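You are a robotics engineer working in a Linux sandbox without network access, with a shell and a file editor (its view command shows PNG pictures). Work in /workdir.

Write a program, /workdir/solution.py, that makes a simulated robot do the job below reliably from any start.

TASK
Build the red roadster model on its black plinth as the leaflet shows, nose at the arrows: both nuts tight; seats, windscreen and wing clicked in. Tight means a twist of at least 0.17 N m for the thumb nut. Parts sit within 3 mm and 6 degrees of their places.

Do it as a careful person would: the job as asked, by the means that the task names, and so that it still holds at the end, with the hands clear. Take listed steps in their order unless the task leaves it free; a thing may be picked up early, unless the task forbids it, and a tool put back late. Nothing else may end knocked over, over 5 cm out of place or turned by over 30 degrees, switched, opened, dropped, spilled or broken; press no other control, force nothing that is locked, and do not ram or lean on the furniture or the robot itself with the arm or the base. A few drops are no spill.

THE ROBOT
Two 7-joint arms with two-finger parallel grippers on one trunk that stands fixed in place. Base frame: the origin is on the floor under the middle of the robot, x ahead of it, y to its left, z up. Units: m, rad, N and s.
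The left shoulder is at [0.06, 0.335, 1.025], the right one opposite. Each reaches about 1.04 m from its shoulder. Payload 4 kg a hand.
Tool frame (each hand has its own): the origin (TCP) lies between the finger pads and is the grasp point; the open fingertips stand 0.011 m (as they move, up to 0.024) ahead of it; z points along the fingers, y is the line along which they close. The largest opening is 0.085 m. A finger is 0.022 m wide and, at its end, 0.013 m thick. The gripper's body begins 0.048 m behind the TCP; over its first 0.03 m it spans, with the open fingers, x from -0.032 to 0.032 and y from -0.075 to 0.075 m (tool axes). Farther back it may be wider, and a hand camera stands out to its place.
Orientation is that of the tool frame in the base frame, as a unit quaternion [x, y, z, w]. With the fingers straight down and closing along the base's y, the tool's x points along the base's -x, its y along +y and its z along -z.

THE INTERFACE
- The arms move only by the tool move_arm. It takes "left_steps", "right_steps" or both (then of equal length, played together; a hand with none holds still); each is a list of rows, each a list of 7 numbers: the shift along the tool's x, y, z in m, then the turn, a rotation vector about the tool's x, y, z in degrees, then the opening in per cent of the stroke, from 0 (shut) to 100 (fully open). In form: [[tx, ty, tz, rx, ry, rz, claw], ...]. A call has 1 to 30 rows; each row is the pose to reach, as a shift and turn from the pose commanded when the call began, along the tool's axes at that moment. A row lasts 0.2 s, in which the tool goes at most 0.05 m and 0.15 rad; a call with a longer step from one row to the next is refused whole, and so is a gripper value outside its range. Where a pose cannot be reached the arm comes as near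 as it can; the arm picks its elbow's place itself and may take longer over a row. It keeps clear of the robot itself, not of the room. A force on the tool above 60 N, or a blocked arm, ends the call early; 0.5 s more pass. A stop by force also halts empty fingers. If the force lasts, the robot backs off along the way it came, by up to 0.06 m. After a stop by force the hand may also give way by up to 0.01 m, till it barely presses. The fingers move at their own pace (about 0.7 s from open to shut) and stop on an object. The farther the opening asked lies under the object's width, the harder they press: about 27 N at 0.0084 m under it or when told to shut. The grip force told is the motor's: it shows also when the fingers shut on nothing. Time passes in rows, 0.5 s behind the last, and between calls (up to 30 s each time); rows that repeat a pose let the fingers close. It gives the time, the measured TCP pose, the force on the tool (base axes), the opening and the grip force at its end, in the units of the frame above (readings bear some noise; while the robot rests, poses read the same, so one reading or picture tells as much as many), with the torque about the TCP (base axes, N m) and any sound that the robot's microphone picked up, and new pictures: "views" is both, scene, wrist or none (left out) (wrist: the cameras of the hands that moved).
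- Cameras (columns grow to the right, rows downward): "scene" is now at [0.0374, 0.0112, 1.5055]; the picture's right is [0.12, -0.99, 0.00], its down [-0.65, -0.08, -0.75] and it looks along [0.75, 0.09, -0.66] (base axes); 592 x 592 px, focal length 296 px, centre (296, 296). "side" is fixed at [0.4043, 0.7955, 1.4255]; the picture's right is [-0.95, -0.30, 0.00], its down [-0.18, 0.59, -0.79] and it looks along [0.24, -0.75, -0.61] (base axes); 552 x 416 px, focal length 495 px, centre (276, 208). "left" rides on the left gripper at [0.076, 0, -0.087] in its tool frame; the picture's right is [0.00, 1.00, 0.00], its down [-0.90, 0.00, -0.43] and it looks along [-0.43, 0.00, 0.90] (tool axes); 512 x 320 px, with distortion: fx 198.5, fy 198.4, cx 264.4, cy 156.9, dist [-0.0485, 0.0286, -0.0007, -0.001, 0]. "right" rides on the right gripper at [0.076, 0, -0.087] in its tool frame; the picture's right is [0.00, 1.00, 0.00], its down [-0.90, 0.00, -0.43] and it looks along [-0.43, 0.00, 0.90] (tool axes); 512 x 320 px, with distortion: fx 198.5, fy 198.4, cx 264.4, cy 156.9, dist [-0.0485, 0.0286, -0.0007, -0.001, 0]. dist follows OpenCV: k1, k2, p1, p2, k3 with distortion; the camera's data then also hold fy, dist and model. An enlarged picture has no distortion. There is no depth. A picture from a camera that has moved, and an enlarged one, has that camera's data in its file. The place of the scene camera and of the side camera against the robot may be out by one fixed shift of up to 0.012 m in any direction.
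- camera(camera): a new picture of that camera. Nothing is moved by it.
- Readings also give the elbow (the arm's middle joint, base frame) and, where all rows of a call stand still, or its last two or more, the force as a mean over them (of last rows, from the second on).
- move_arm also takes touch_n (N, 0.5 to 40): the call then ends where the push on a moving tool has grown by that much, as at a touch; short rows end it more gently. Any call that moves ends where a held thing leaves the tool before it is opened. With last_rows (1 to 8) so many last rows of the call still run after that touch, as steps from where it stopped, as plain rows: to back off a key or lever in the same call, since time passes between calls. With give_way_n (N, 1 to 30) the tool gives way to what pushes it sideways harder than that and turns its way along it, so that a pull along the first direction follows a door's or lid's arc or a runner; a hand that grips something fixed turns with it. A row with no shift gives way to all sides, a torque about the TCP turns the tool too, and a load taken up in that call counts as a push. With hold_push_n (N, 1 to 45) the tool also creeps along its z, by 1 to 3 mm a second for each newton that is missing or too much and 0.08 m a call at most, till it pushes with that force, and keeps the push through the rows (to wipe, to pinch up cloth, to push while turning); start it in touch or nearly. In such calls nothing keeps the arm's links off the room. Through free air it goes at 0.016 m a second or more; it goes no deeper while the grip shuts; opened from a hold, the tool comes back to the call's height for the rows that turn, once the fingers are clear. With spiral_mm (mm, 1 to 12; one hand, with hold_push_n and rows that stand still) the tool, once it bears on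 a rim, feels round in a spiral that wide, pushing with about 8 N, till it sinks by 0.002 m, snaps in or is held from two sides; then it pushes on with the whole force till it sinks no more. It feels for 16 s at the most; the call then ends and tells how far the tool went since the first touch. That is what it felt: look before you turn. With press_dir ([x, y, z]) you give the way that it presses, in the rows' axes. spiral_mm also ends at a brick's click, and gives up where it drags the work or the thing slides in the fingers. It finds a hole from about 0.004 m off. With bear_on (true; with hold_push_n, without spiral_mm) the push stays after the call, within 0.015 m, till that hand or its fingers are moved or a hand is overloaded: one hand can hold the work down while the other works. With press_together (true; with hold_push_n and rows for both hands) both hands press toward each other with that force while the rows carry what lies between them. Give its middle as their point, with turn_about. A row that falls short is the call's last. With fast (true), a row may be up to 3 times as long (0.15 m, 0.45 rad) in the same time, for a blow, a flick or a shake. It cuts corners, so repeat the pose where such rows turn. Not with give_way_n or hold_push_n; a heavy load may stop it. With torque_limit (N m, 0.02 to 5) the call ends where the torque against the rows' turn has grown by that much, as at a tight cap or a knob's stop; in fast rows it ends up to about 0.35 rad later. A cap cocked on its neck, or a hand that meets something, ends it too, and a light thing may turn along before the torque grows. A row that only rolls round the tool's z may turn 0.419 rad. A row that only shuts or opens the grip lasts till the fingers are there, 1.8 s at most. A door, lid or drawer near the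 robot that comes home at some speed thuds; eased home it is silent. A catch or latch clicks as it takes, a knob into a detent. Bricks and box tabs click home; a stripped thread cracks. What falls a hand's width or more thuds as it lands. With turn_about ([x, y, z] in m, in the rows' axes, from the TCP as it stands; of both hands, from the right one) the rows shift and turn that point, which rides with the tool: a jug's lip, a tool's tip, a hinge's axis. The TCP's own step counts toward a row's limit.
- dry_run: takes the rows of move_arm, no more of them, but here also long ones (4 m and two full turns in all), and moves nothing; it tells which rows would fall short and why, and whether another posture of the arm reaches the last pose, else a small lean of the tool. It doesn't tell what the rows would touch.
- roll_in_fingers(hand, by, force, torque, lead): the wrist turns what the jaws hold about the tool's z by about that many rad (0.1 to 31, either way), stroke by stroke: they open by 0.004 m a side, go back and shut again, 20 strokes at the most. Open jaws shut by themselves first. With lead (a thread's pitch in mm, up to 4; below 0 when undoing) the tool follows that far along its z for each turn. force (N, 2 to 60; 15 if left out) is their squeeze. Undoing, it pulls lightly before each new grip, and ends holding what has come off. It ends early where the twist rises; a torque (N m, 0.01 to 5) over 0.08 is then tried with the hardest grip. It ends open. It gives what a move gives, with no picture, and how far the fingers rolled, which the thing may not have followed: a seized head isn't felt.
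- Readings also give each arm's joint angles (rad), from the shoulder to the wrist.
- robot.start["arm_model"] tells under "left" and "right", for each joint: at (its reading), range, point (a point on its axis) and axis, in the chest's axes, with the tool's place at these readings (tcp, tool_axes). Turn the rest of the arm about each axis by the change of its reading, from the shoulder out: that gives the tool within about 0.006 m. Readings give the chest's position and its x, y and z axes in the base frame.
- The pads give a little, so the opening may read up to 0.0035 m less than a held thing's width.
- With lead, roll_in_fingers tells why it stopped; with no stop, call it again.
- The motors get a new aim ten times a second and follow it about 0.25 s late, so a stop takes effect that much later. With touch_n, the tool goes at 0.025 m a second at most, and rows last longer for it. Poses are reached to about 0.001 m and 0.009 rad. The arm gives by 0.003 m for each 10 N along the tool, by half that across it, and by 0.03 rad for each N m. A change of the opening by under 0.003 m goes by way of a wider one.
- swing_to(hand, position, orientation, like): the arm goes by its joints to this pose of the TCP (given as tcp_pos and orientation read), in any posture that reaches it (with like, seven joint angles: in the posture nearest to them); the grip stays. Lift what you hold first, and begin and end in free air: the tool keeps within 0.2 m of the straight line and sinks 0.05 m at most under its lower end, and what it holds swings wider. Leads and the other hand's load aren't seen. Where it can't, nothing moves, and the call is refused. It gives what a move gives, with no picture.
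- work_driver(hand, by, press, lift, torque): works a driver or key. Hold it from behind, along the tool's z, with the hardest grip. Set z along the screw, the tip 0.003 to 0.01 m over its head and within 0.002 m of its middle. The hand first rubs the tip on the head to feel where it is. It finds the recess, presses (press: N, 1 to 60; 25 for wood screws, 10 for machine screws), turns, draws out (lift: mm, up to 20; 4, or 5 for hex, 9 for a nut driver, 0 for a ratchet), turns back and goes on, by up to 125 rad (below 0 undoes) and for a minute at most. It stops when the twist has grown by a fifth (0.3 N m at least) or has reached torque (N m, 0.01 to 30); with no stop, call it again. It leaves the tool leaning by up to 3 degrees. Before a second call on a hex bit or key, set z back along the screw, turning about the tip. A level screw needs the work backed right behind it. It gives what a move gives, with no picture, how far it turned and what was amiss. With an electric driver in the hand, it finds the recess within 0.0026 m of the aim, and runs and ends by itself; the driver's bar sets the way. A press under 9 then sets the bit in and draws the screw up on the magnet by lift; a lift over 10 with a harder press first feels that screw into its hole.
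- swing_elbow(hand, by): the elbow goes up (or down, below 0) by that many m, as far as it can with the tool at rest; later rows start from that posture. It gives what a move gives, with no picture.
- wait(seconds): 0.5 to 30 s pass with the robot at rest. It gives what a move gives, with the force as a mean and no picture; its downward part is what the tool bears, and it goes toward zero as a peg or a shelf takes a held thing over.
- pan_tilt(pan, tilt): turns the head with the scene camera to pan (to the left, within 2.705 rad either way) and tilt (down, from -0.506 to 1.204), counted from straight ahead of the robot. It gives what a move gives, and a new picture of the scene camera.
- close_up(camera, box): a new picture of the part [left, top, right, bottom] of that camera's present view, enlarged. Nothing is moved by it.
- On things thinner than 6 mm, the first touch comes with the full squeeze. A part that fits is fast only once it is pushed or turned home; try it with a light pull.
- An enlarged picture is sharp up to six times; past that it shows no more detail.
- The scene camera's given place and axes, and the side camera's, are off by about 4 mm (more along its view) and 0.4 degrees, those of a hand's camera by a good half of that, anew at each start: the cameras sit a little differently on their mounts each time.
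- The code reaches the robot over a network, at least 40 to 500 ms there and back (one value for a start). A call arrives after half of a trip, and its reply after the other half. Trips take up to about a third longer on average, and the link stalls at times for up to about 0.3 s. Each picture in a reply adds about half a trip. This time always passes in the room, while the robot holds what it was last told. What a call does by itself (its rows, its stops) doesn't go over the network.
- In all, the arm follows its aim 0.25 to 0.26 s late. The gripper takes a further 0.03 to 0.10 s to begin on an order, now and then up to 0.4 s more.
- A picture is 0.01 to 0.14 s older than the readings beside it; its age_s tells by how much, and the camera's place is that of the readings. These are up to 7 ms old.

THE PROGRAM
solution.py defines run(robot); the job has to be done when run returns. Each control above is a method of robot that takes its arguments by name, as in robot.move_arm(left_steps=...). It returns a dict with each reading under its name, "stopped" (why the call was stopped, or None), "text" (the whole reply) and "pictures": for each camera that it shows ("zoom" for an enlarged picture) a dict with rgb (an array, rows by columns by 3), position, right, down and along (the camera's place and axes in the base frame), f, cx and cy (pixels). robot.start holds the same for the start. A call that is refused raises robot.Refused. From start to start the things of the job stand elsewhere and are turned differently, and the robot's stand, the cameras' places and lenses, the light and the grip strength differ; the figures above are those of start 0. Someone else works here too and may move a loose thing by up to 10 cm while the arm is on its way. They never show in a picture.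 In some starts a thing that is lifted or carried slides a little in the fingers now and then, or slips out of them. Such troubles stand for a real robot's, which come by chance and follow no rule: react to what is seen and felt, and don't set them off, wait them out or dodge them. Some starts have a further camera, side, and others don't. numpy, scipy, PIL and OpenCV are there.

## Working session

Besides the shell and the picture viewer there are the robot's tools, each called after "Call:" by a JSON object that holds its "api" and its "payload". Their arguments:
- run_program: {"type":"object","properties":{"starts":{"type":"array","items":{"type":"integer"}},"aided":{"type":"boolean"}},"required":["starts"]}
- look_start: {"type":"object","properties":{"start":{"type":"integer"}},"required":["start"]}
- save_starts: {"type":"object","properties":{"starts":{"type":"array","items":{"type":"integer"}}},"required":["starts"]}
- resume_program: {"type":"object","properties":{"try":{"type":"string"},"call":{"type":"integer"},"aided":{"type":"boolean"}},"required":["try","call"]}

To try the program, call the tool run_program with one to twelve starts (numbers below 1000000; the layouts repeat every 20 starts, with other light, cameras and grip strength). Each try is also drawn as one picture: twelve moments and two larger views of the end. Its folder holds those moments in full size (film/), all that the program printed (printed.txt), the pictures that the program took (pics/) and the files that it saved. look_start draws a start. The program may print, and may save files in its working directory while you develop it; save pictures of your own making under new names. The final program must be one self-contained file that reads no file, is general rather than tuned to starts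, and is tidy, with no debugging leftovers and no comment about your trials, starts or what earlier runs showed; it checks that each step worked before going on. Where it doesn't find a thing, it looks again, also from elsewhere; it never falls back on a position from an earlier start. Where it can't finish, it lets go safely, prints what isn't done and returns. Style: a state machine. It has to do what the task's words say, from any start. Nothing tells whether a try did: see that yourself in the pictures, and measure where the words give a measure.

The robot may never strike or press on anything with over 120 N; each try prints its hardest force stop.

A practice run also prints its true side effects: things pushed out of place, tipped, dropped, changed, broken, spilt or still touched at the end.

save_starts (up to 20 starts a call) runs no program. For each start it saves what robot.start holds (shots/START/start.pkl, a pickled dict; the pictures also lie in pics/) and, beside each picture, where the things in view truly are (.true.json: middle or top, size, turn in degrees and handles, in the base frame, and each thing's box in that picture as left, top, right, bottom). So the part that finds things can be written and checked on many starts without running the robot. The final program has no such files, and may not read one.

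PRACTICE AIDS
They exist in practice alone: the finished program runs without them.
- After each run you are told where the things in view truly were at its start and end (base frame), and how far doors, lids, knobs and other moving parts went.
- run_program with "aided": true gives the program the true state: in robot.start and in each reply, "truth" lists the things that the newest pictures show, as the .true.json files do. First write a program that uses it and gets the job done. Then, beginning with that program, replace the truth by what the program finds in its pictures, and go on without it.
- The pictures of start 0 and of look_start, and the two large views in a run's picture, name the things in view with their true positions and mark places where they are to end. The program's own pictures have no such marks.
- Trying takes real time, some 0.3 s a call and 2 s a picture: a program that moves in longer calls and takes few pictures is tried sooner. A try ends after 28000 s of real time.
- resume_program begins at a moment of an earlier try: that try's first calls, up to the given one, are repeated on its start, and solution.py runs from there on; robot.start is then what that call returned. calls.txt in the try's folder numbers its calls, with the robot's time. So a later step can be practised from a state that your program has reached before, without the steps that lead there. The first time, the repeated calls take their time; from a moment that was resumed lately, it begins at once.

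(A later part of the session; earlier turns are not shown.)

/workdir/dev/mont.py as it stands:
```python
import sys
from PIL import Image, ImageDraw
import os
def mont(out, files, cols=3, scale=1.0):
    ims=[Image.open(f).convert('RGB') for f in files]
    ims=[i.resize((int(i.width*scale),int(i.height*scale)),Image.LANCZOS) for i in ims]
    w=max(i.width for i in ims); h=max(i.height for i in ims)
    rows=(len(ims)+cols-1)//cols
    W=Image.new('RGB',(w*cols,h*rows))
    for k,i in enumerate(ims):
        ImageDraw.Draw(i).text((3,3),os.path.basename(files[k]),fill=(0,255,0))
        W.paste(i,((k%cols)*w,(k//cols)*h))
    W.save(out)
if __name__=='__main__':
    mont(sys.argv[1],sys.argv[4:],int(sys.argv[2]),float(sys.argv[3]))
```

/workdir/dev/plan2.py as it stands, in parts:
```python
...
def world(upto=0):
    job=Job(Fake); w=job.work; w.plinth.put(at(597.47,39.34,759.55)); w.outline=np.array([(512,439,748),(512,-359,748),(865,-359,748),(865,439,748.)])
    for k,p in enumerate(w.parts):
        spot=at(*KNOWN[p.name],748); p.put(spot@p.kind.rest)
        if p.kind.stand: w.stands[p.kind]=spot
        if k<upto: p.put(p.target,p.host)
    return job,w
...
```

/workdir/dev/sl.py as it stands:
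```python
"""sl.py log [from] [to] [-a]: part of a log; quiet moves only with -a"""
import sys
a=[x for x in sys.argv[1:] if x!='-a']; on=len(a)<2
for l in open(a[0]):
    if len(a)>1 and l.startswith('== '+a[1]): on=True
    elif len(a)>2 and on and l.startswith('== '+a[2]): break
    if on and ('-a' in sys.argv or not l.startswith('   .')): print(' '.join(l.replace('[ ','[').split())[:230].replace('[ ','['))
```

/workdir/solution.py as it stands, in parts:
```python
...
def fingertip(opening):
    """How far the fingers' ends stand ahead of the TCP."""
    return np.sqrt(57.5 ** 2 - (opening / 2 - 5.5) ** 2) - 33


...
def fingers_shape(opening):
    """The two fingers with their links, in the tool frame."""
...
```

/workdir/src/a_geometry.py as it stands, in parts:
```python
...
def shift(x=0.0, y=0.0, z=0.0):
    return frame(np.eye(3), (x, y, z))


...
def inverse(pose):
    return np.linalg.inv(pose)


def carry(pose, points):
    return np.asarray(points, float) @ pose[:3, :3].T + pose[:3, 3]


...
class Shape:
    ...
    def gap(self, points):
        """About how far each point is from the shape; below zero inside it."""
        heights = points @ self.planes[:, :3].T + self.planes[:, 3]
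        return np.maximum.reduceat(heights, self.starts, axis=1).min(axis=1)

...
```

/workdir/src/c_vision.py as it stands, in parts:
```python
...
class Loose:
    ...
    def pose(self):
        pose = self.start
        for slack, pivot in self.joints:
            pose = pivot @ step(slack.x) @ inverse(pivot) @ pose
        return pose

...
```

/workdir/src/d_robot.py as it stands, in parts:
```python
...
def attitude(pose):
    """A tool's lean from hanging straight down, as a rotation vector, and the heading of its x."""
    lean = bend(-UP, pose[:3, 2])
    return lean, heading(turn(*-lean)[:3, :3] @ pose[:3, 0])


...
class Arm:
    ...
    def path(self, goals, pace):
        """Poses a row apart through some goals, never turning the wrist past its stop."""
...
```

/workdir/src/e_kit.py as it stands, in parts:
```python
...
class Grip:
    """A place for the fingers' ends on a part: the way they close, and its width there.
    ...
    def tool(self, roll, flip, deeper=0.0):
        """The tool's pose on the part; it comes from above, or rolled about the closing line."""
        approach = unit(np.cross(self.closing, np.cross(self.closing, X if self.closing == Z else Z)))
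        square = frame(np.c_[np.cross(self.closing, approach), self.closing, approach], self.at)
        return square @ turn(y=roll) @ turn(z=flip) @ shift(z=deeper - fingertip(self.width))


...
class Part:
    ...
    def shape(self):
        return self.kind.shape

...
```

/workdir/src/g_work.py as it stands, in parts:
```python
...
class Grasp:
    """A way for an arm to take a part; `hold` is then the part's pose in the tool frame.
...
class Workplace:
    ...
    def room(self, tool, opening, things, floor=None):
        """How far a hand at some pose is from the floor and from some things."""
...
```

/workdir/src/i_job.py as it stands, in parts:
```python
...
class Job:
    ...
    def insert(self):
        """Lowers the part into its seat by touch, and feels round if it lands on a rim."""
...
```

```bash
cd /workdir && for d in runs/017_start1*; do echo "$d: "; python3 dev/sl.py $d/log.txt windscreen wing | grep -A7 -m1 "^grasp" | grep -E "^grasp|^#" | cut -c1-150; python3 dev/sl.py $d/log.txt windscreen wing | grep -m1 -A4 "> pick" | grep "^#" | tail -n +3| cut -c1-150;  python3 dev/sl.py $d/log.txt wing | grep -m1 "wing_approach"; done
cat > /tmp/t8.py <<'EOF'
import sys; sys.path.insert(0,'/workdir/dev')
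from plan2 import *
job,w=world(13); p=w.parts[13]; wing=w.parts[14]; arm=w.arms[1]
for z in (13,15,17,19,21):
  out=[]
  for cant in (0,-4,-7,-10,-13):
    grip=Grip((2.5-0.75*z,0,z),(0.8,0,0.6),2,(0,),5.5)
    best=None
    for flip in (0,180):
        g=Grasp(arm,grip,inverse(grip.tool(0,flip)),cant=cant if flip==0 else -cant)
        t=p.pose@g.entry
        if flip==0: out.append('%.0f°:%.1f'%(np.linalg.norm(attitude(t)[0]),w.room(t,g.opening,[(wing.shape,wing.pose)])))
  print(z,out)
EOF
python3 /tmp/t8.py
```

```text
runs/017_start108: 
grasp right cost 1.88 (-10.25, 0, 17) play 5.5 cant -7 lean [35. -0. 0.] [37. -0. 0.]
#516 r touch_n=6 [733.6 -267.1 796. ] F [0.5 -0.9 4.4] M [-0.18, 0.0, 0.0] open 9.2
#517 r touch_n=6 [733.7 -267.1 796. ] F [-0.2 -0.8 4.1] M [-0.14, 0.0, -0.05] open 9.2
#518 r [732.8 -264.6 796. ] F [-0.2 2.2 2.8] M [0.15, 0.02, -0.02] open 1.8
#518 r [732.8 -264.6 796. ] F [-0.2 2.2 2.8] M [0.15, 0.02, -0.02] open 1.8
#519 r touch_n=20 [732.6 -266.6 819. ] F [0.2 -0.4 0.2] M [-0.02, 0.01, 0.0] open 1.8
f112_wing_approach wing 0.91/552 moved [-0.6 -0.34 -0.23 -0.06 -0.28 -0.12]
runs/017_start109: 
grasp right cost 2.18 (-7.25, 0, 13) play 5.5 cant -10 lean [32. 0. -0.] [37. 0. -0.]
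#524 r touch_n=6 [734.7 -261.2 789.8] F [-0.3 0.1 -0.5] M [0.0, 0.0, 0.01] open 10.2
#525 r [734.7 -257.5 791.7] F [-0.1 3. 1.4] M [0.17, 0.01, -0.03] open 2.0
#526 r touch_n=20 [733.8 -258.3 815.2] F [0. 0.1 0.3] M [-0.01, 0.0, -0.01] open 2.0
#526 r touch_n=20 [733.8 -258.3 815.2] F [0. 0.1 0.3] M [-0.01, 0.0, -0.01] open 2.0
f112_wing_approach wing 0.89/555 moved [0.05 0.13 0.45 0. -0.11 -0.08]
runs/017_start110: 
grasp right cost 1.89 (-10.25, 0, 17) play 5.5 cant -7 lean [35. -0. 0.] [37. 0. -0.]
#503 r touch_n=6 [732.4 -266.4 796.3] F [0.7 -0.1 2.6] M [-0.13, -0.02, 0.01] open 9.5
#504 r touch_n=6 [732.9 -266.4 796.3] F [0.2 -0.3 3. ] M [-0.12, 0.0, -0.04] open 9.5
#505 r [732.2 -264.5 795.8] F [0. 1.7 2.8] M [0.17, 0.01, -0.04] open 1.9
#505 r [732.2 -264.5 795.8] F [0. 1.7 2.8] M [0.17, 0.01, -0.04] open 1.9
#506 r touch_n=20 [732.8 -265.6 819.4] F [-0.1 0.4 1. ] M [0.02, 0.02, 0.0] open 1.9
f109_wing_approach wing 0.89/552 moved [-0.16 -0.59 -0. 0.14 -0.64 -0.57]
runs/017_start111: 
grasp right cost 2.17 (-7.25, 0, 13) play 5.5 cant -10 lean [32. -0. 0.] [37. -0. 0.]
#504 r touch_n=6 [734.3 -263.9 793.1] F [-0.3 -0.4 -0.3] M [-0.02, -0.05, 0.01] open 9.8 stopped in row 14 (right hand): TOUCH
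f113_wing_approach wing 0.87/382 moved [-0.7 -0.32 -0.46 -0.17 -0.17 0.16]
runs/017_start112: 
grasp right cost 1.89 (-10.25, 0, 17) play 5.5 cant -7 lean [35. -0. 0.] [37. -0. 0.]
#537 r touch_n=6 [734.2 -267.1 795.9] F [0.5 0.1 3.8] M [-0.17, 0.01, 0.01] open 10.1
#538 r touch_n=6 [734.2 -267. 795.9] F [-0.3 -1.1 4.1] M [-0.15, 0.02, -0.02] open 10.1
f122_wing_approach wing 0.90/550 moved [0.02 -0.37 -0.61 -0.32 -0.48 -0.74]
runs/017_start113: 
grasp right cost 1.88 (-10.25, 0, 17) play 5.5 cant -7 lean [35. -0. 0.] [37. 0. -0.]
#505 r touch_n=6 [732.7 -269.9 795.9] F [-0.3 1. 5.6] M [-0.18, 0.01, 0.0] open 9.7
#506 r touch_n=6 [732.8 -269.9 796. ] F [-0.4 -0.2 4.9] M [-0.19, 0.0, -0.03] open 9.9
#507 r [732.4 -266.9 795.8] F [-0.9 2.6 6.3] M [0.21, 0.0, -0.01] open 2.1
#507 r [732.4 -266.9 795.8] F [-0.9 2.6 6.3] M [0.21, 0.0, -0.01] open 2.1
#508 r touch_n=20 [732.2 -268.4 817.7] F [0.1 -0.4 0.6] M [0.05, 0.0, 0.01] open 2.1
f109_wing_approach wing 0.91/552 moved [-0.51 -0.54 0.11 0.01 -0.16 -0.12]
runs/017_start114: 
grasp right cost 2.75 (-8.75, 8, 15) play 5.5 cant -10 lean [32. 0. -0.] [37. 0. -0.]
#551 r touch_n=6 [724.5 -263. 791.4] F [0.2 0.3 0.7] M [0.01, 0.0, -0.01] open 9.3
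#552 r [724.5 -259.6 793. ] F [0. 4.1 0.5] M [0.17, -0.04, -0.07] open 2.0
#553 r touch_n=20 [724.1 -259.6 817.8] F [-0.7 -1. -0.6] M [0.0, 0.01, -0.01] open 2.0
#553 r touch_n=20 [724.1 -259.6 817.8] F [-0.7 -1. -0.6] M [0.0, 0.01, -0.01] open 2.0
f117_wing_approach wing 0.86/555 moved [0.18 0.31 0.21 -0.03 -0.31 -0.07]
runs/017_start115: 
grasp right cost 1.88 (-10.25, 0, 17) play 5.5 cant -7 lean [35. -0. 0.] [37. -0. 0.]
#543 r touch_n=6 [733. -264.7 795.6] F [0.3 0.7 -0.2] M [-0.02, -0.02, 0.02] open 9.6
#544 r touch_n=6 [730.9 -266. 794.4] F [0.2 2.2 3.3] M [-0.08, 0.03, 0.0] open 9.2
#545 r [730.9 -264. 795.2] F [-0.6 4.7 2.6] M [0.22, 0.01, 0.01] open 1.8
#545 r [730.9 -264. 795.2] F [-0.6 4.7 2.6] M [0.22, 0.01, 0.01] open 1.8
#546 r touch_n=20 [732.2 -266.1 817.9] F [0.6 -0.6 -0.1] M [-0.03, -0.02, 0.0] open 1.8
f113_wing_approach wing 0.91/552 moved [-0.65 -0.83 -0.29 -0.23 -0.81 0.49]
runs/017_start116: 
runs/017_start117: 
grasp right cost 2.75 (-8.75, 8, 15) play 5.5 cant -10 lean [32. 0. -0.] [37. 0. -0.]
#561 r touch_n=6 [725.7 -263. 791.8] F [1.1 -0.1 -0.2] M [-0.01, 0.01, -0.02] open 9.3
#562 r [726.1 -259.3 793.8] F [0. 3.5 1.7] M [0.22, 0.01, -0.06] open 2.0
#563 r touch_n=20 [725.9 -260.8 816.1] F [-0.7 -0.4 0.3] M [0.0, 0.01, -0.02] open 2.0
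#563 r touch_n=20 [725.9 -260.8 816.1] F [-0.7 -0.4 0.3] M [0.0, 0.01, -0.02] open 2.0
f118_wing_approach wing 0.85/554 moved [-0.08 -0.1 -0.28 -0.31 0.63 0.03]
runs/017_start118: 
grasp right cost 1.90 (-10.25, 0, 17) play 5.5 cant -7 lean [35. 0. -0.] [37. -0. 0.]
#526 r touch_n=6 [734. -264.3 795.3] F [0.3 -0.5 4.4] M [-0.12, -0.03, 0.0] open 9.5
#527 r touch_n=6 [734.1 -264.3 795.3] F [0.2 -0.1 2.7] M [-0.12, -0.01, 0.03] open 9.5
#528 r [733.8 -262.2 793.9] F [1.7 2. 1.7] M [0.2, 0.03, -0.07] open 2.2
#528 r [733.8 -262.2 793.9] F [1.7 2. 1.7] M [0.2, 0.03, -0.07] open 2.2
#529 r touch_n=20 [733.8 -263.3 818.6] F [-1.1 -0.9 0.6] M [-0.01, -0.01, -0.03] open 2.2
f113_wing_approach wing 0.86/553 moved [-0.35 -0.26 -0.64 -0.33 0.24 -0.37]
runs/017_start119: 
grasp right cost 2.18 (-7.25, 0, 13) play 5.5 cant -10 lean [32. 0. -0.] [37. -0. 0.]
#499 r touch_n=6 [733.7 -263.8 793.3] F [-0.3 0.8 5.4] M [-0.17, -0.02, 0.02] open 10.0
#500 r touch_n=6 [733.7 -263.8 793.3] F [0.3 0. 4.1] M [-0.18, 0.01, -0.02] open 10.0
f113_wing_approach wing 0.85/539 moved [-1.06 -1.34 0.13 2.31 -0.64 -0.57]
13 ['42°:-2.3', '46°:-4.4', '49°:-4.3', '52°:-4.4', '55°:-4.5']
15 ['42°:-2.3', '46°:-4.4', '49°:-4.4', '52°:-4.0', '55°:-5.5']
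17 ['42°:-2.3', '46°:-4.3', '49°:-4.1', '52°:-3.6', '55°:-5.8']
19 ['42°:-2.3', '46°:-4.1', '49°:-3.8', '52°:-3.3', '55°:-4.0']
21 ['42°:-2.3', '46°:-3.9', '49°:-3.5', '52°:-3.7', '55°:-4.4']
```

```bash
cd /workdir && sed -i 's/(0,-4,-7,-10,-13)/(0,4,7,10,13,16)/' /tmp/t8.py && python3 /tmp/t8.py; cat >> /tmp/t8.py <<'EOF'
grip=Grip((2.5-0.75*17,0,17),(0.8,0,0.6),2,(0,),5.5); g=Grasp(arm,grip,inverse(grip.tool(0,0)),cant=7); t=p.pose@g.entry
print(t[:3,3]); f=fingers_shape(round(g.opening))
for back in (0,1,2,3,4,6):
    tt=t@shift(z=-back); pts=carry(inverse(tt)@wing.pose,wing.shape.skin); gp=f.gap(pts); print(back,tt[:3,3],gp.min(),pts[gp.argmin()], 'tip',fingertip(g.opening))
EOF
python3 /tmp/t8.py | tail -7
```

```text
13 ['42°:-2.3', '38°:-0.2', '35°:0.8', '32°:1.3', '29°:1.9', '26°:2.4']
15 ['42°:-2.3', '38°:-0.3', '35°:0.5', '32°:0.9', '29°:1.4', '26°:1.8']
17 ['42°:-2.3', '38°:-0.5', '35°:0.2', '32°:0.6', '29°:0.9', '26°:0.9']
19 ['42°:-2.3', '38°:-0.7', '35°:-0.1', '32°:0.2', '29°:0.4', '26°:2.8']
21 ['42°:-2.3', '38°:-0.8', '35°:-0.4', '32°:-0.1', '29°:2.2', '26°:4.6']
[ 732.9  -265.57  793.4 ]
0 [ 732.9  -265.57  793.4 ] 0.21297776127588008 [ -7.5  -41.71  -9.74] tip 24.49334200583577
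1 [ 732.9  -266.14  794.21] 0.21297776127588008 [ -7.5  -41.71  -8.74] tip 24.49334200583577
2 [ 732.9  -266.72  795.03] 0.21297776127588008 [ -7.5  -41.71  -7.74] tip 24.49334200583577
3 [ 732.9  -267.29  795.85] 0.21297776127588008 [ -7.5  -41.71  -6.74] tip 24.49334200583577
4 [ 732.9  -267.87  796.67] 0.21297776127585166 [ -7.5  -41.71  -5.74] tip 24.49334200583577
6 [ 732.9  -269.02  798.31] 0.21297776127585166 [ -7.5  -41.71  -3.74] tip 24.49334200583577
```

```bash
cd /workdir && python3 dev/sl.py runs/017_start111/log.txt "roll hoop" | cut -c1-230 | head -64; echo; echo ----; python3 dev/sl.py runs/017_start112/log.txt "right flank" windscreen | cut -c1-230 | head -60
```

```text
== roll hoop -> APPROACH 3021s real
grasp left cost 0.13 (0, 23.5, -14) play 10.0 cant 0 lean [-0. -0. 0.] [0. 0. -0.]
> approach #578 0s 3021s real
#579 r [502.8 -346.7 1001.7] F [0.4 0.1 -0.4] M [-0.04, 0.0, -0.01] open 85.1 right hand out of reach, approached as far as the arm can: row 12 (row 12: joint 6, 7 at its end (1 is at the shoulder); short by 0.035 m and 0.122 rad)
f118_roll_hoop_approach roll hoop 0.60/283 moved [-0.24 -1.59 -0.54 0.06 0.57 0.4 ]
> pick #584 0s 3041s real
#586 l touch_n=6 [723.4 289.8 795. ] F [1. 1. -0.1] M [0.05, 0.03, 0.03] open 15.2
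#587 l touch_n=6 [723.3 289.6 794. ] F [-0.2 -0.1 0. ] M [0.01, 0.0, 0.02] open 15.2
#589 l touch_n=20 [723.8 289.2 820.5] F [-0.4 -0.6 0. ] M [0.01, -0.02, 0.01] open 5.0
> bring #589 1594s 3049s real
#590 r [501.5 -348.1 1001.6] F [-1.2 -0.6 -0.2] M [0.0, -0.01, -0.01] open 85.1 right hand out of reach, approached as far as the arm can: row 2 (row 2: joint 6, 7 at its end (1 is at the shoulder); short by 0.015 m and 0.052 rad)
f119_roll_hoop_bring roll hoop 0.75/363 moved [-0.74 0.8 -0.89 0.7 -0.48 0.52]
f120_roll_hoop_bring roll hoop 0.74/361 moved [-0.09 -0.34 0.34 -0.05 -0.12 -0.08]
car moved [-0.44 0.24 -0.04] vs target [0.17 -0.06 34.46 0.52 -0.83 -0.87] off 1.1 mean 0.72 low []
> insert #594 0s 3075s real
#596 l touch_n=5 [573.9 -7.9 862.3] F [-0.9 -0.1 -0.2] M [0.02, 0.02, -0.02] open 5.0 gap [0.27 0.59 15.51 -0.05 -0.03 -0.07]
#597 l touch_n=5 [573.9 -8.1 847.3] F [0.9 -0.5 0.7] M [0.0, -0.01, 0.02] open 5.0 gap [0.07 0.55 0.51 -0.05 -0.03 -0.07] stopped in row 20 (left hand): TOUCH
#598 l hold_push_n=8 [574. -8.2 847.2] F [-1.7 1.1 8.9] M [0.12, 0.06, 0.02] open 5.0 gap [-0.01 0.45 0.4 -0.05 -0.14 -0.07]
#599 l [574. -8.2 847.2] F [-1. 0.9 4.9] M [0.08, 0.09, 0.03] open 5.0 gap [-0.01 0.45 0.4 -0.05 -0.14 -0.07]
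> release #599 1623s 3093s real
f121_roll_hoop_release roll hoop 0.80/247 moved [-0.78 0.21 0.09 0.08 0.05 -0.33]
f122_roll_hoop_release roll hoop 0.80/249 moved [-0.22 -0.37 0.5 -0.13 -0.01 -0.07]
car moved [-0.25 -0.06 0.02] vs target [-0.06 0.92 0.83 -0.18 -0.19 0.16] off 0.9 mean 0.70 low ['left flank 0.50/236']
#603 l touch_n=8 [573.8 -8.1 880.4] F [0.1 -0.6 0.1] M [0.02, 0.0, -0.01] open 10.8
> check #605 1637s 3128s real
f123_roll_hoop_check roll hoop 0.83/283 moved [4.16 2.58 -3.74 -0.25 -0.39 0.05]
f124_roll_hoop_check roll hoop 0.85/279 moved [-0.56 -0.64 0.76 -0.13 0.06 -0.08]
car moved [-0.28 -0.26 0.13] vs target [3.51 3.08 -2.26 -0.5 -0.58 0.2 ] off 5.3 mean 0.73 low []
roll hoop: it isn't in its seat
> recover #607 0s 3143s real
== roll hoop -> APPROACH 3145s real
grasp right cost 1.04 (0, 17, -5.5) play 10.0 cant 0 lean [1. -10. 0.] [-0. -10. 0.]
> approach #607 0s 3145s real
#609 r [583.1 -163.7 903.8] F [0.2 1. 0.5] M [-0.01, 0.02, -0.02] open 85.1 right hand out of reach, approached as far as the arm can: row 10 (row 10: joint 7 at its end (1 is at the shoulder); short by 0.012 m and 0.105 rad)
f125_roll_hoop_approach roll hoop 0.76/251 moved [-1.16 -1.75 -0.99 0.11 3.17 0.08]
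> pick #613 0s 3163s real
#615 r touch_n=6 [574.6 -6.4 855.5] F [-0.2 0.4 -1. ] M [-0.02, -0.02, -0.01] open 15.3
#617 r touch_n=20 [575.1 -4.5 881.1] F [-0.1 -0.4 -0.1] M [0.0, -0.04, 0.0] open 5.1 gap [4.1 1.44 23.1 -0.38 3. 0.2 ]
> bring #617 1671s 3170s real
f126_roll_hoop_bring roll hoop 0.71/298 moved [2.08 1.38 -3.63 -0.45 -0.23 -0.4 ]
f127_roll_hoop_bring roll hoop 0.70/302 moved [0.44 -0.01 -0. -0.14 0. 0.13]
car moved [0.7 0.27 -0.08] vs target [-2.74 -0.22 40.87 0.14 0.47 0.58] off 3.3 mean 0.74 low []
> insert #621 0s 3187s real
#623 r touch_n=5 [575.7 -7.2 868.1] F [-1. 0.1 -1.3] M [-0.02, 0.03, -0.01] open 5.1 gap [0.53 -0.27 13.52 0.26 -0.04 0.05]
#624 r touch_n=5 [574.6 -7.6 855.4] F [0.3 0.2 0.6] M [-0.03, -0.01, -0.03] open 5.1 gap [0.14 0.62 1.05 -0.31 0.08 0.15] stopped in row 19 (right hand): TOUCH
#625 r touch_n=5 [575. -7.6 855.4] F [0.3 -0.8 1. ] M [-0.01, -0.03, 0.0] open 5.1 gap [0.1 0.26 1. -0.2 0.07 0.04] stopped in row 5 (right hand): TOUCH
#626 r hold_push_n=8 [574.9 -7.6 855.3] F [-2.4 -1.8 9.3] M [-0.04, 0.04, 0.01] open 5.1 gap [0.14 0.29 0.99 -0.43 0.09 0.15]
#627 r [575. -7.5 855.3] F [-1.1 -0.3 4.7] M [-0.03, -0.04, 0.01] open 5.1 gap [0.24 0.19 0.99 -0.43 0.09 0.15]
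> release #627 1698s 3209s real
f128_roll_hoop_release roll hoop 0.75/201 moved [-0.22 0.41 1.63 -0.23 0.53 0.36]
f129_roll_hoop_release roll hoop 0.75/198 moved [0.3 -0.17 0.08 0.96 -0.01 0.25]
car moved [0.09 -0.29 0.05] vs target [0.19 -0.22 -0.19 0.08 0.25 -0.07] off 0.3 mean 0.76 low []
#631 r touch_n=8 [568. -7.4 887.1] F [0.6 0.5 -0.4] M [-0.02, 0.02, 0.04] open 10.8
> check #633 1712s 3232s real
f130_roll_hoop_check roll hoop 0.76/260 moved [-0.19 -0.32 0.44 0.33 -0.41 0.92]
f131_roll_hoop_check roll hoop 0.76/258 moved [0.26 0.09 -0.18 -0.06 -0.03 0.05]
car moved [0.02 0.01 0.13] vs target [-0.04 -0.57 0.15 0.32 -0.23 0.91] off 0.7 mean 0.76 low []
== roll hoop -> CHOOSE 3240s real
== roll hoop -> INSPECT 3240s real
> inspect #635 0s 3240s real
#636 r [482.8 -348.6 1004. ] F [-1. -0.3 0. ] M [0.03, -0.04, -0.01] open 85.0 right hand out of reach, approached as far as the arm can: row 13 (row 13: joint 6, 7 at its end (1 is at the shoulder); short by 0.021 m and 0.07 rad)
f132_roll_hoop_inspect plinth 0.83/666 moved [-0.06 0.76 -0.02 -0.01 0.01 0.07]
whole car ['plinth 0.83/666', 'floor pan 0.32/6', 'front wheel set 0.61/69', 'rear wheel set 0.62/70', 'dashboard 0.83/211', 'centre console 0.80/271', 'left seat 0.84/304', 'right seat 0.86/318', 'bonnet 0.84/467', 'rear deck 0.7
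#650 r [461. -359.2 1011. ] F [-0.2 -0.7 0.7] M [0.0, 0.01, 0.0] open 85.0 right hand out of reach, approached as far as the arm can: row 14 (row 14: joint 6, 7 at its end (1 is at the shoulder); short by 0.029 m and 0.087 rad)

----
== right flank -> APPROACH 2504s real
grasp right cost 3.89 (-4, -51.5, 17) play 10.0 cant -13 lean [5. -17. 0.] [5. -4. 0.]
> approach #452 0s 2504s real
f095_right_flank_approach right flank 0.69/424 moved [-0.27 0.18 0.58 0.57 -0.19 -0.27]
f096_right_flank_approach right flank 0.33/344 moved [3.1 0.76 -0.03 0.11 -0.38 -0.63]
> pick #456 0s 2512s real
#458 r touch_n=6 [840.2 -134.1 789.8] F [-0.2 0.1 0.7] M [-0.01, 0.01, -0.02] open 28.2
#459 r [840.9 -134.2 794.2] F [-1.1 -0.1 3.9] M [-0.03, 0.04, 0.02] open 13.5
#460 r touch_n=20 [839.4 -133. 815. ] F [-0.7 -0.3 -1.8] M [0.04, 0.01, -0.03] open 13.5
> bring #460 1340s 2521s real
f097_right_flank_bring right flank 0.70/704 moved [0.76 0.07 0.3 1.08 -0.7 0.93]
f098_right_flank_bring right flank 0.71/709 moved [-0.37 0.04 -0.32 0.01 0. 0.01]
car moved [0.85 -0.32 0.11] vs target [2.69 -1.79 67.03 1.28 0.56 -1.04] off 5.9 mean 0.78 low []
> insert #470 0s 2567s real
#471 r [650.3 36. 880.3] F [-0.5 -0.3 -2.6] M [-0.03, 0.03, -0.01] open 13.5
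#472 r touch_n=5 [648.4 34.6 825. ] F [0.2 0.5 -1.4] M [0.06, -0.01, -0.01] open 13.5 gap [0.36 -0.94 11.58 -0.22 0.1 -0.12]
#473 r touch_n=5 [648.4 34.5 813. ] F [-1.1 -0.7 3.1] M [0.06, 0.13, 0.01] open 13.5 gap [0.3 -0.82 -0.27 -0.06 -0.06 -0.02]
#474 r hold_push_n=8 [648.5 34.6 812.9] F [-1.9 -1.7 5.3] M [-0.01, 0.18, 0.05] open 13.5 gap [0.4 -0.92 -0.37 -0.06 -0.06 -0.02]
#475 r [648.3 34.6 813. ] F [-0.1 -0.1 4.1] M [-0.01, 0.08, -0.02] open 13.5 gap [0.48 -0.85 -0.4 -0.21 -0.06 -0.11]
> release #475 1377s 2587s real
f099_right_flank_release right flank 0.67/391 moved [0.07 0.35 -0.36 -1.24 0.56 -0.41]
f100_right_flank_release right flank 0.67/384 moved [-0.1 0.18 -0.08 0.04 0.21 -0.15]
car moved [0.3 -0.04 0.12] vs target [0.18 -1.43 -1.03 -1.43 -0.45 0.12] off 2.4 mean 0.73 low ['rear deck 0.42/184', 'rear nut 0.40/187']
#483 r touch_n=8 [644.8 30.7 844.8] F [0.7 0.2 -0.7] M [0.0, -0.01, 0.02] open 19.0
> check #485 1394s 2644s real
f101_right_flank_check right flank 0.73/563 moved [-0.44 -0.31 -0.02 -1.85 0.11 -0.08]
f102_right_flank_check right flank 0.73/515 moved [-0.12 0.01 -0.26 0.09 0.14 -0.07]
car moved [-0.07 0.03 0.03] vs target [-0.24 -2.77 -2.75 -3.18 -0.14 -0.08] off 2.9 mean 0.78 low []
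right flank: it isn't in its seat
> recover #489 0s 2680s real
== right flank -> APPROACH 2687s real
grasp left cost 0.47 (-4, -51.5, 17) play 10.0 cant 0 lean [0. -7. 0.] [-0. -4. 0.]
> approach #489 0s 2687s real
f103_right_flank_approach right flank 0.78/287 moved [0.5 0.12 0.15 -0.69 -0.11 0.29]
f104_right_flank_approach right flank 0.36/233 moved [-5.83 7.18 -0.01 -0.1 0.08 -1.26]
> pick #495 0s 2709s real
#497 l touch_n=6 [647.6 36.8 811.5] F [0. -0.1 0.1] M [-0.02, -0.03, 0.0] open 22.3
#498 l [647.3 36.9 812.9] F [-0.9 0.7 3.5] M [-0.04, 0.16, 0.09] open 13.1
#499 l touch_n=20 [646.9 37. 836.4] F [-0.2 0. -2.5] M [0.03, -0.05, 0.08] open 13.1 gap [-0.23 -1.76 21.33 -3.93 -0.2 0.32]
> bring #499 1429s 2718s real
f105_right_flank_bring right flank 0.67/714 moved [-0.39 0.81 2.17 -1.68 -0.4 0.87]
f106_right_flank_bring right flank 0.72/704 moved [-0.33 -0.2 0.76 -0.16 0.1 -0.1 ]
car moved [-0.63 0.21 -0.09] vs target [2.94 -1.9 67.78 1.42 -0.42 -0.76] off 5.1 mean 0.80 low []
> insert #509 0s 2770s real
#511 l touch_n=5 [648.4 37.1 825. ] F [0.4 0. -0.5] M [0.01, 0.0, -0.04] open 12.9 gap [0.53 -0.36 11.99 0.12 0.1 0.27]
#512 l touch_n=5 [648.5 36.3 812.7] F [-1.4 0.7 3.5] M [0.04, 0.05, 0.01] open 12.9 gap [-0.09 -0.51 -0.29 0.12 -0.07 0.2 ]
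#513 l hold_push_n=8 [648.5 36.3 812.7] F [-2.8 1.3 6.5] M [0.11, 0.05, -0.04] open 12.9 gap [-0.2 -0.51 -0.31 0.12 0.09 0.19]
#514 l [648.5 36.3 812.7] F [0.3 1.6 4.1] M [0.03, 0.02, -0.01] open 12.9 gap [-0.14 -0.57 -0.37 0.04 0.01 0.19]
> release #514 1464s 2791s real
f107_right_flank_release right flank 0.68/378 moved [-0.39 -0.36 0.1 1.1 -0.46 0.17]
f108_right_flank_release right flank 0.73/409 moved [-0.78 0.6 1.88 0.34 -0.26 0.07]
car moved [-0.12 -0.02 -0.01] vs target [-0.15 -0.77 0.61 -0.73 -0.64 0.12] off 2.0 mean 0.75 low ['front wheel set 0.53/52', 'bonnet 0.55/131', 'front nut 0.24/150']
#522 l touch_n=8 [644.5 36.7 844.9] F [0.3 0.6 0.4] M [0.01, 0.03, 0.0] open 17.9
> check #524 1481s 2849s real
f109_right_flank_check right flank 0.70/586 moved [1.02 -0.97 -2.3 -1.27 0.56 -0.09]
f110_right_flank_check right flank 0.71/600 moved [-0.93 0.81 1.79 0.57 0.15 -0.01]
car moved [0.02 0.02 -0.05] vs target [-0.29 -1.55 -0.92 -1.48 0.1 0.02] off 1.6 mean 0.77 low ['front wheel set 0.53/51']
== right flank -> CHOOSE 2876s real
```

```bash
cd /workdir && grep -c "out of reach" runs/01[67]_*/log.txt; for s in 108 109 110 111 112 113 114 115 116 117 118 119; do awk -v s=$s '/^==/{p=$2" "$3} /^ >/{st=$2} /out of reach/{print s,p,st,$0}' runs/017_start$s/log.txt | sed -E 's/F \[.*(right|left) hand out of reach, approached as far as the arm can://' | cut -c1-200; done | head -50; python3 dev/sl.py runs/017_start109/log.txt "front wheel set" "rear wheel set" | cut -c1-200 | head -24; ls runs/017_start111 | grep -v "^f[0-9]"; head -c 1500 runs/017_start111/calls.txt
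```

```text
runs/016_start100/log.txt:0
runs/016_start101/log.txt:0
runs/016_start102/log.txt:0
runs/016_start103/log.txt:0
runs/016_start104/log.txt:0
runs/016_start105/log.txt:0
runs/016_start106/log.txt:0
runs/016_start107/log.txt:0
runs/017_start108/log.txt:0
runs/017_start109/log.txt:0
runs/017_start110/log.txt:0
runs/017_start111/log.txt:6
runs/017_start112/log.txt:0
runs/017_start113/log.txt:0
runs/017_start114/log.txt:0
runs/017_start115/log.txt:0
runs/017_start116/log.txt:0
runs/017_start117/log.txt:0
runs/017_start118/log.txt:0
runs/017_start119/log.txt:0
111 wing -> approach     #551 r  [ 640.6 -265.4  897.5]  row 9 (row 9: joint 7 at its end (1 is at the shoulder); short by 0.003 m and 0.017 rad)
111 roll hoop approach     #579 r  [ 502.8 -346.7 1001.7]  row 12 (row 12: joint 6, 7 at its end (1 is at the shoulder); short by 0.035 m and 0.122 rad)
111 roll hoop bring     #590 r  [ 501.5 -348.1 1001.6]  row 2 (row 2: joint 6, 7 at its end (1 is at the shoulder); short by 0.015 m and 0.052 rad)
111 roll hoop approach     #609 r  [ 583.1 -163.7  903.8]  row 10 (row 10: joint 7 at its end (1 is at the shoulder); short by 0.012 m and 0.105 rad)
111 roll hoop inspect     #636 r  [ 482.8 -348.6 1004. ]  row 13 (row 13: joint 6, 7 at its end (1 is at the shoulder); short by 0.021 m and 0.07 rad)
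111 roll hoop inspect     #650 r  [ 461.  -359.2 1011. ]  row 14 (row 14: joint 6, 7 at its end (1 is at the shoulder); short by 0.029 m and 0.087 rad)
== front wheel set -> APPROACH 714s real
grasp left cost 0.39 (0, 54.4, 5) play 10.0 cant 0 lean [-0. -0. 0.] [0. -0. 0.]
> approach #98 0s 714s real
f011_front_wheel_set_approach wheel set 0.83/421 moved [-0.06 -0.52 -1.01 -0.05 0. -0.09]
> pick #102 0s 728s real
#104 l touch_n=6 [553.6 394.6 799.3] F [-1.3 -1.2 4.2] M [-0.01, -0.07, 0.02] open 24.7
#105 l touch_n=6 [553.6 394.6 799.3] F [-1.7 -0.1 3.4] M [-0.02, -0.04, -0.02] open 24.7
front wheel set: the fingers don't hold it
> recover #106 239s 742s real
#108 l touch_n=8 [553.5 394.5 832.8] F [0.2 0. -0.1] M [0.01, -0.01, 0.02] open 6.1
== front wheel set -> SEARCH 746s real
> search #110 246s 746s real
stock: missing [] changed [('front wheel set', [560.0, 392.0, 769.0], 93)]
f012_front_wheel_set_search wheel set 0.26/108 moved [1.5 5.16 7.24 0.8 -0. 0.17]
f013_front_wheel_set_search wheel set 0.75/854 moved [561.15 394.67 765.12 -5.57 -1.18 91.16]
== front wheel set -> APPROACH 817s real
grasp left cost 0.39 (0, 54.4, 5) play 10.0 cant 0 lean [0. -4. 0.] [0. -0. 0.]
> approach #124 0s 817s real
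f014_front_wheel_set_approach wheel set 0.84/419 moved [-0.16 -0.35 -0.39 -0.25 0. -0.27]
> pick #127 0s 828s real
#129 l touch_n=6 [505.7 393.6 790.1] F [0.4 0.1 0. ] M [0.02, 0.02, 0.0] open 25.2
#131 l touch_n=20 [503.8 394. 814.9] F [-0.8 -0.5 -0.2] M [0.01, 0.02, 0.01] open 14.9
> bring #131 299s 837s real
f015_front_wheel_set_bring wheel set 0.68/771 moved [1.45 -0.69 -1.42 -0.76 -1.94 -0.05]
calls.txt
film
film.png
log.txt
pics
printed.txt
solution.py
1 4.7 s move_arm
2 8.7 s move_arm
3 9.9 s pan_tilt
4 10.3 s close_up
5 10.6 s close_up
6 15.6 s move_arm
7 15.8 s close_up
8 16.1 s close_up
9 16.4 s close_up
10 16.7 s close_up
11 23.4 s move_arm
12 23.6 s close_up
13 23.9 s close_up
14 24.2 s close_up
15 24.4 s close_up
16 30.2 s move_arm
17 30.4 s close_up
18 30.8 s close_up
19 31.1 s close_up
20 31.4 s close_up
21 36.2 s move_arm
22 36.5 s close_up
23 36.9 s close_up
24 43.4 s move_arm
25 47.8 s move_arm
26 48.0 s close_up
27 48.3 s close_up
28 48.6 s close_up
29 49.0 s close_up
30 54.7 s move_arm
31 54.9 s close_up
32 55.3 s close_up
33 55.6 s close_up
34 55.9 s close_up
35 62.0 s move_arm
36 62.2 s close_up
37 62.5 s close_up
38 62.8 s close_up
39 63.1 s close_up
40 68.7 s move_arm
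41 68.9 s close_up
42 69.2 s close_up
43 76.1 s move_arm
44 76.3 s close_up
45 76.6 s close_up
46 78.5 s close_up
47 78.8 s close_up
48 79.3 s close_up
49 79.6 s close_up
50 79.9 s close_up
51 80.2 s close_up
52 84.5 s close_up
53 84.8 s close_up
54 85.2 s close_up
55 119.6 s move_arm
56 119.8 s close_up
57 120.2 s close_up
58 120.4 s close_up
59 120.7 s close_up
60 125.6 s move_arm
61 129.1 s move_arm
62 130.7 s move_arm
63 133.3 s move_arm
64 137.1 s move_arm
65 143.5 s move_arm
66 143.9 s close_up
67 144.2 s close_up
68 144.5 s close_up
69 144.8 s close_up
70 145.7 s close_up
71 146.0 s close_up
72 146.3 s close_up
73 146.5 s close_up
74 146.8 s close_up
75 147.1 s close_up
76 153.1 s move_arm
77 155.0 s move_arm
78 161.8 s move_arm
79 166
```

```bash
cd /workdir && ls runs/017_start111/film | head -20; python3 dev/mont.py /tmp/a.png 2 1.3 $(ls runs/017_start111/film/* | tail -3 | head -2) $(ls runs/017_start110/film/* | tail -3 | head -2); sed -n '/^== windscreen -> APP/,/^== roll hoop -> APP/p' runs/017_start111/log.txt | grep -E "#[0-9]+ r |^ >" | cut -c1-110
```

```text
00_0s.png
01_36s.png
02_120s.png
03_171s.png
04_246s.png
05_347s.png
06_538s.png
07_751s.png
08_999s.png
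09_1214s.png
10_1519s.png
11_1747s.png
 > approach #495 0s 2665s real
   .#497 r  [ 632.6 -184.3  866.5] F [-0.4 -0.1 -0.5] M [0.0, 0.02, -0.02] open 85.2 
   .#500 r  [ 731.7 -291.2  836.9] F [-0.8  0.   0. ] M [0.0, 0.01, -0.02] open 85.2 
 > pick #502 0s 2698s real
   .#503 r  [ 733.4 -292.2  836.3] F [ 0.6  0.  -0.7] M [-0.01, 0.01, -0.01] open 9.8 
    #504 r touch_n=6 [ 734.3 -263.9  793.1] F [-0.3 -0.4 -0.3] M [-0.02, -0.05, 0.01] open 9.8  stopped in row
 > recover #504 1396s 2702s real
    #505 r  [ 734.5 -263.4  794.6] F [0.4 2.2 2.2] M [-0.06, 0.01, 0.01] open 14.7 
    #506 r touch_n=8 [ 733.9 -283.   824.1] F [-0.3 -0.3  0.1] M [0.04, -0.01, 0.02] open 15.1 
   .#507 r  [ 735.6 -292.3  840.9] F [ 0.1  0.4 -0.3] M [-0.02, -0.01, 0.0] open 15.1 
   .#508 r  [ 735.6 -292.3  840.4] F [ 0.3  0.6 -0.2] M [0.0, -0.02, -0.02] open 85.3 
 > search #508 1402s 2707s real
   .#509 r  [ 457.8 -463.8 1023.4] F [-0.1  0.3  0.2] M [-0.01, 0.0, 0.0] open 85.3 
   .#513 r  [ 681.6 -253.7  916.6] F [ 0.   0.1 -0.8] M [0.01, 0.02, 0.02] open 85.3 
   .#518 r  [ 610.6 -311.   847.1] F [-0.3  0.2  1.1] M [0.01, 0.0, 0.02] open 85.3 
 > approach #522 0s 2782s real
   .#523 r  [ 635.1 -183.9  868.9] F [ 0.1  0.5 -1. ] M [-0.03, 0.01, 0.01] open 85.3 
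   .#526 r  [ 730.8 -294.5  835.2] F [-0.5  0.9 -0.5] M [0.03, 0.01, -0.01] open 85.3 
 > pick #528 0s 2820s real
   .#529 r  [ 731.9 -292.3  837.4] F [0.5 0.3 0. ] M [-0.01, 0.01, -0.04] open 10.6 
    #530 r touch_n=6 [ 733.2 -262.   790.1] F [ 0.4 -0.5  0.8] M [-0.03, -0.01, -0.02] open 10.6 
    #531 r  [ 733.3 -258.4  792.1] F [-0.4  3.5  2.4] M [0.23, 0.0, -0.01] open 2.1 
    #532 r touch_n=20 [ 733.1 -260.2  814.8] F [ 0.5 -0.2  0.7] M [-0.01, 0.01, -0.02] open 2.1 
 > bring #532 1461s 2829s real
   .#533 r  [598.4  44.2 871.6] F [0.1 0.7 0.3] M [-0.04, -0.02, -0.03] open 2.1 gap [ 0.11 -0.02 25.78  0.27 
 > insert #538 0s 2872s real
   .#539 r  [597.8  44.8 871.9] F [ 0.3  0.8 -0.3] M [-0.05, 0.0, 0.0] open 2.1 gap [ 0.36  0.09 25.63 -0.24 -
    #540 r touch_n=5 [598.1  44.4 858.7] F [-0.5 -0.9 -0.6] M [0.0, -0.01, 0.0] open 2.1 gap [-0.07 -0.24 12.4
    #541 r touch_n=5 [598.6  44.3 846. ] F [-1.2 -0.4  0.6] M [-0.02, -0.06, -0.01] open 2.1 gap [-0.11 -0.59 
 > click #541 1487s 2882s real
 > release #541 1487s 2882s real
   .#542 r  [598.6  44.3 846. ] F [-0.2 -0.3  0.5] M [-0.02, 0.01, 0.04] open 8.1 
    #543 r touch_n=8 [599.   24.3 875.2] F [0.4 0.8 0.5] M [0.02, -0.02, -0.01] open 8.1 
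   .#544 r  [597.4  12.  890.2] F [-0.6 -0.6 -0.3] M [0.03, 0.0, -0.02] open 8.1 
   .#545 r  [597.5  11.9 890.4] F [-0.1 -0.7  0.5] M [0.02, 0.02, 0.0] open 85.0 
 > check #545 1493s 2886s real
 > approach #549 0s 2919s real
    #551 r  [ 640.6 -265.4  897.5] F [ 0.6  0.8 -0.3] M [0.0, -0.03, -0.01] open 85.0  right hand out of reach
   .#554 r  [ 733.6 -315.5  847.9] F [0.2 0.7 1.3] M [0.01, 0.01, -0.01] open 85.0 
 > pick #556 0s 2939s real
   .#557 r  [ 733.2 -316.6  847.8] F [0.  0.4 0.1] M [0.02, -0.01, -0.02] open 32.0 
    #558 r touch_n=6 [ 732.6 -316.6  791.5] F [0.1 0.3 0. ] M [0.0, 0.04, -0.02] open 32.0 
    #559 r touch_n=6 [ 732.6 -316.4  790.3] F [-0.7  0.4  0.8] M [0.0, -0.03, 0.0] open 32.0 
   .#560 r  [ 732.6 -316.2  790.5] F [ 0.2  1.3 -0.2] M [0.02, -0.02, -0.01] open 21.6 
    #561 r touch_n=20 [ 732.5 -316.2  815.3] F [ 0.4  0.6 -0.2] M [0.0, 0.02, 0.01] open 21.6 
 > bring #561 1527s 2946s real
   .#562 r  [599.5 -89.7 878.6] F [ 0.2  0.7 -0.2] M [0.02, -0.01, 0.01] open 21.6 
 > insert #567 0s 2983s real
   .#568 r  [598.4 -87.9 878.6] F [-0.2 -0.6 -0.2] M [-0.01, 0.0, 0.01] open 21.6 
    #569 r touch_n=5 [596.2 -87.7 860.2] F [0.5 1.1 0.1] M [0.01, 0.0, 0.0] open 21.6 gap [ 0.75  1.05 13.95 -
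    #570 r touch_n=5 [597.3 -88.  846.5] F [ 0.3 -1.7  0.2] M [0.1, -0.11, 0.03] open 21.6 gap [ 0.42 -0.04  0
 > click #570 1553s 2992s real
 > release #570 1553s 2992s real
   .#571 r  [596.8 -87.3 847.5] F [-0.2  0.9 -0.5] M [-0.02, -0.01, -0.01] open 27.7 
    #572 r touch_n=8 [597.1 -86.2 882. ] F [-0.1  0.   0.5] M [0.01, -0.02, -0.04] open 27.7 
   .#573 r  [597.3 -87.  902.3] F [-0.1 -0.2  0.2] M [0.01, 0.03, 0.02] open 27.7 
   .#574 r  [597.4 -87.1 902. ] F [ 0.6 -0.6  0.8] M [0.01, -0.03, -0.02] open 85.1 
 > check #574 1559s 2996s real
```

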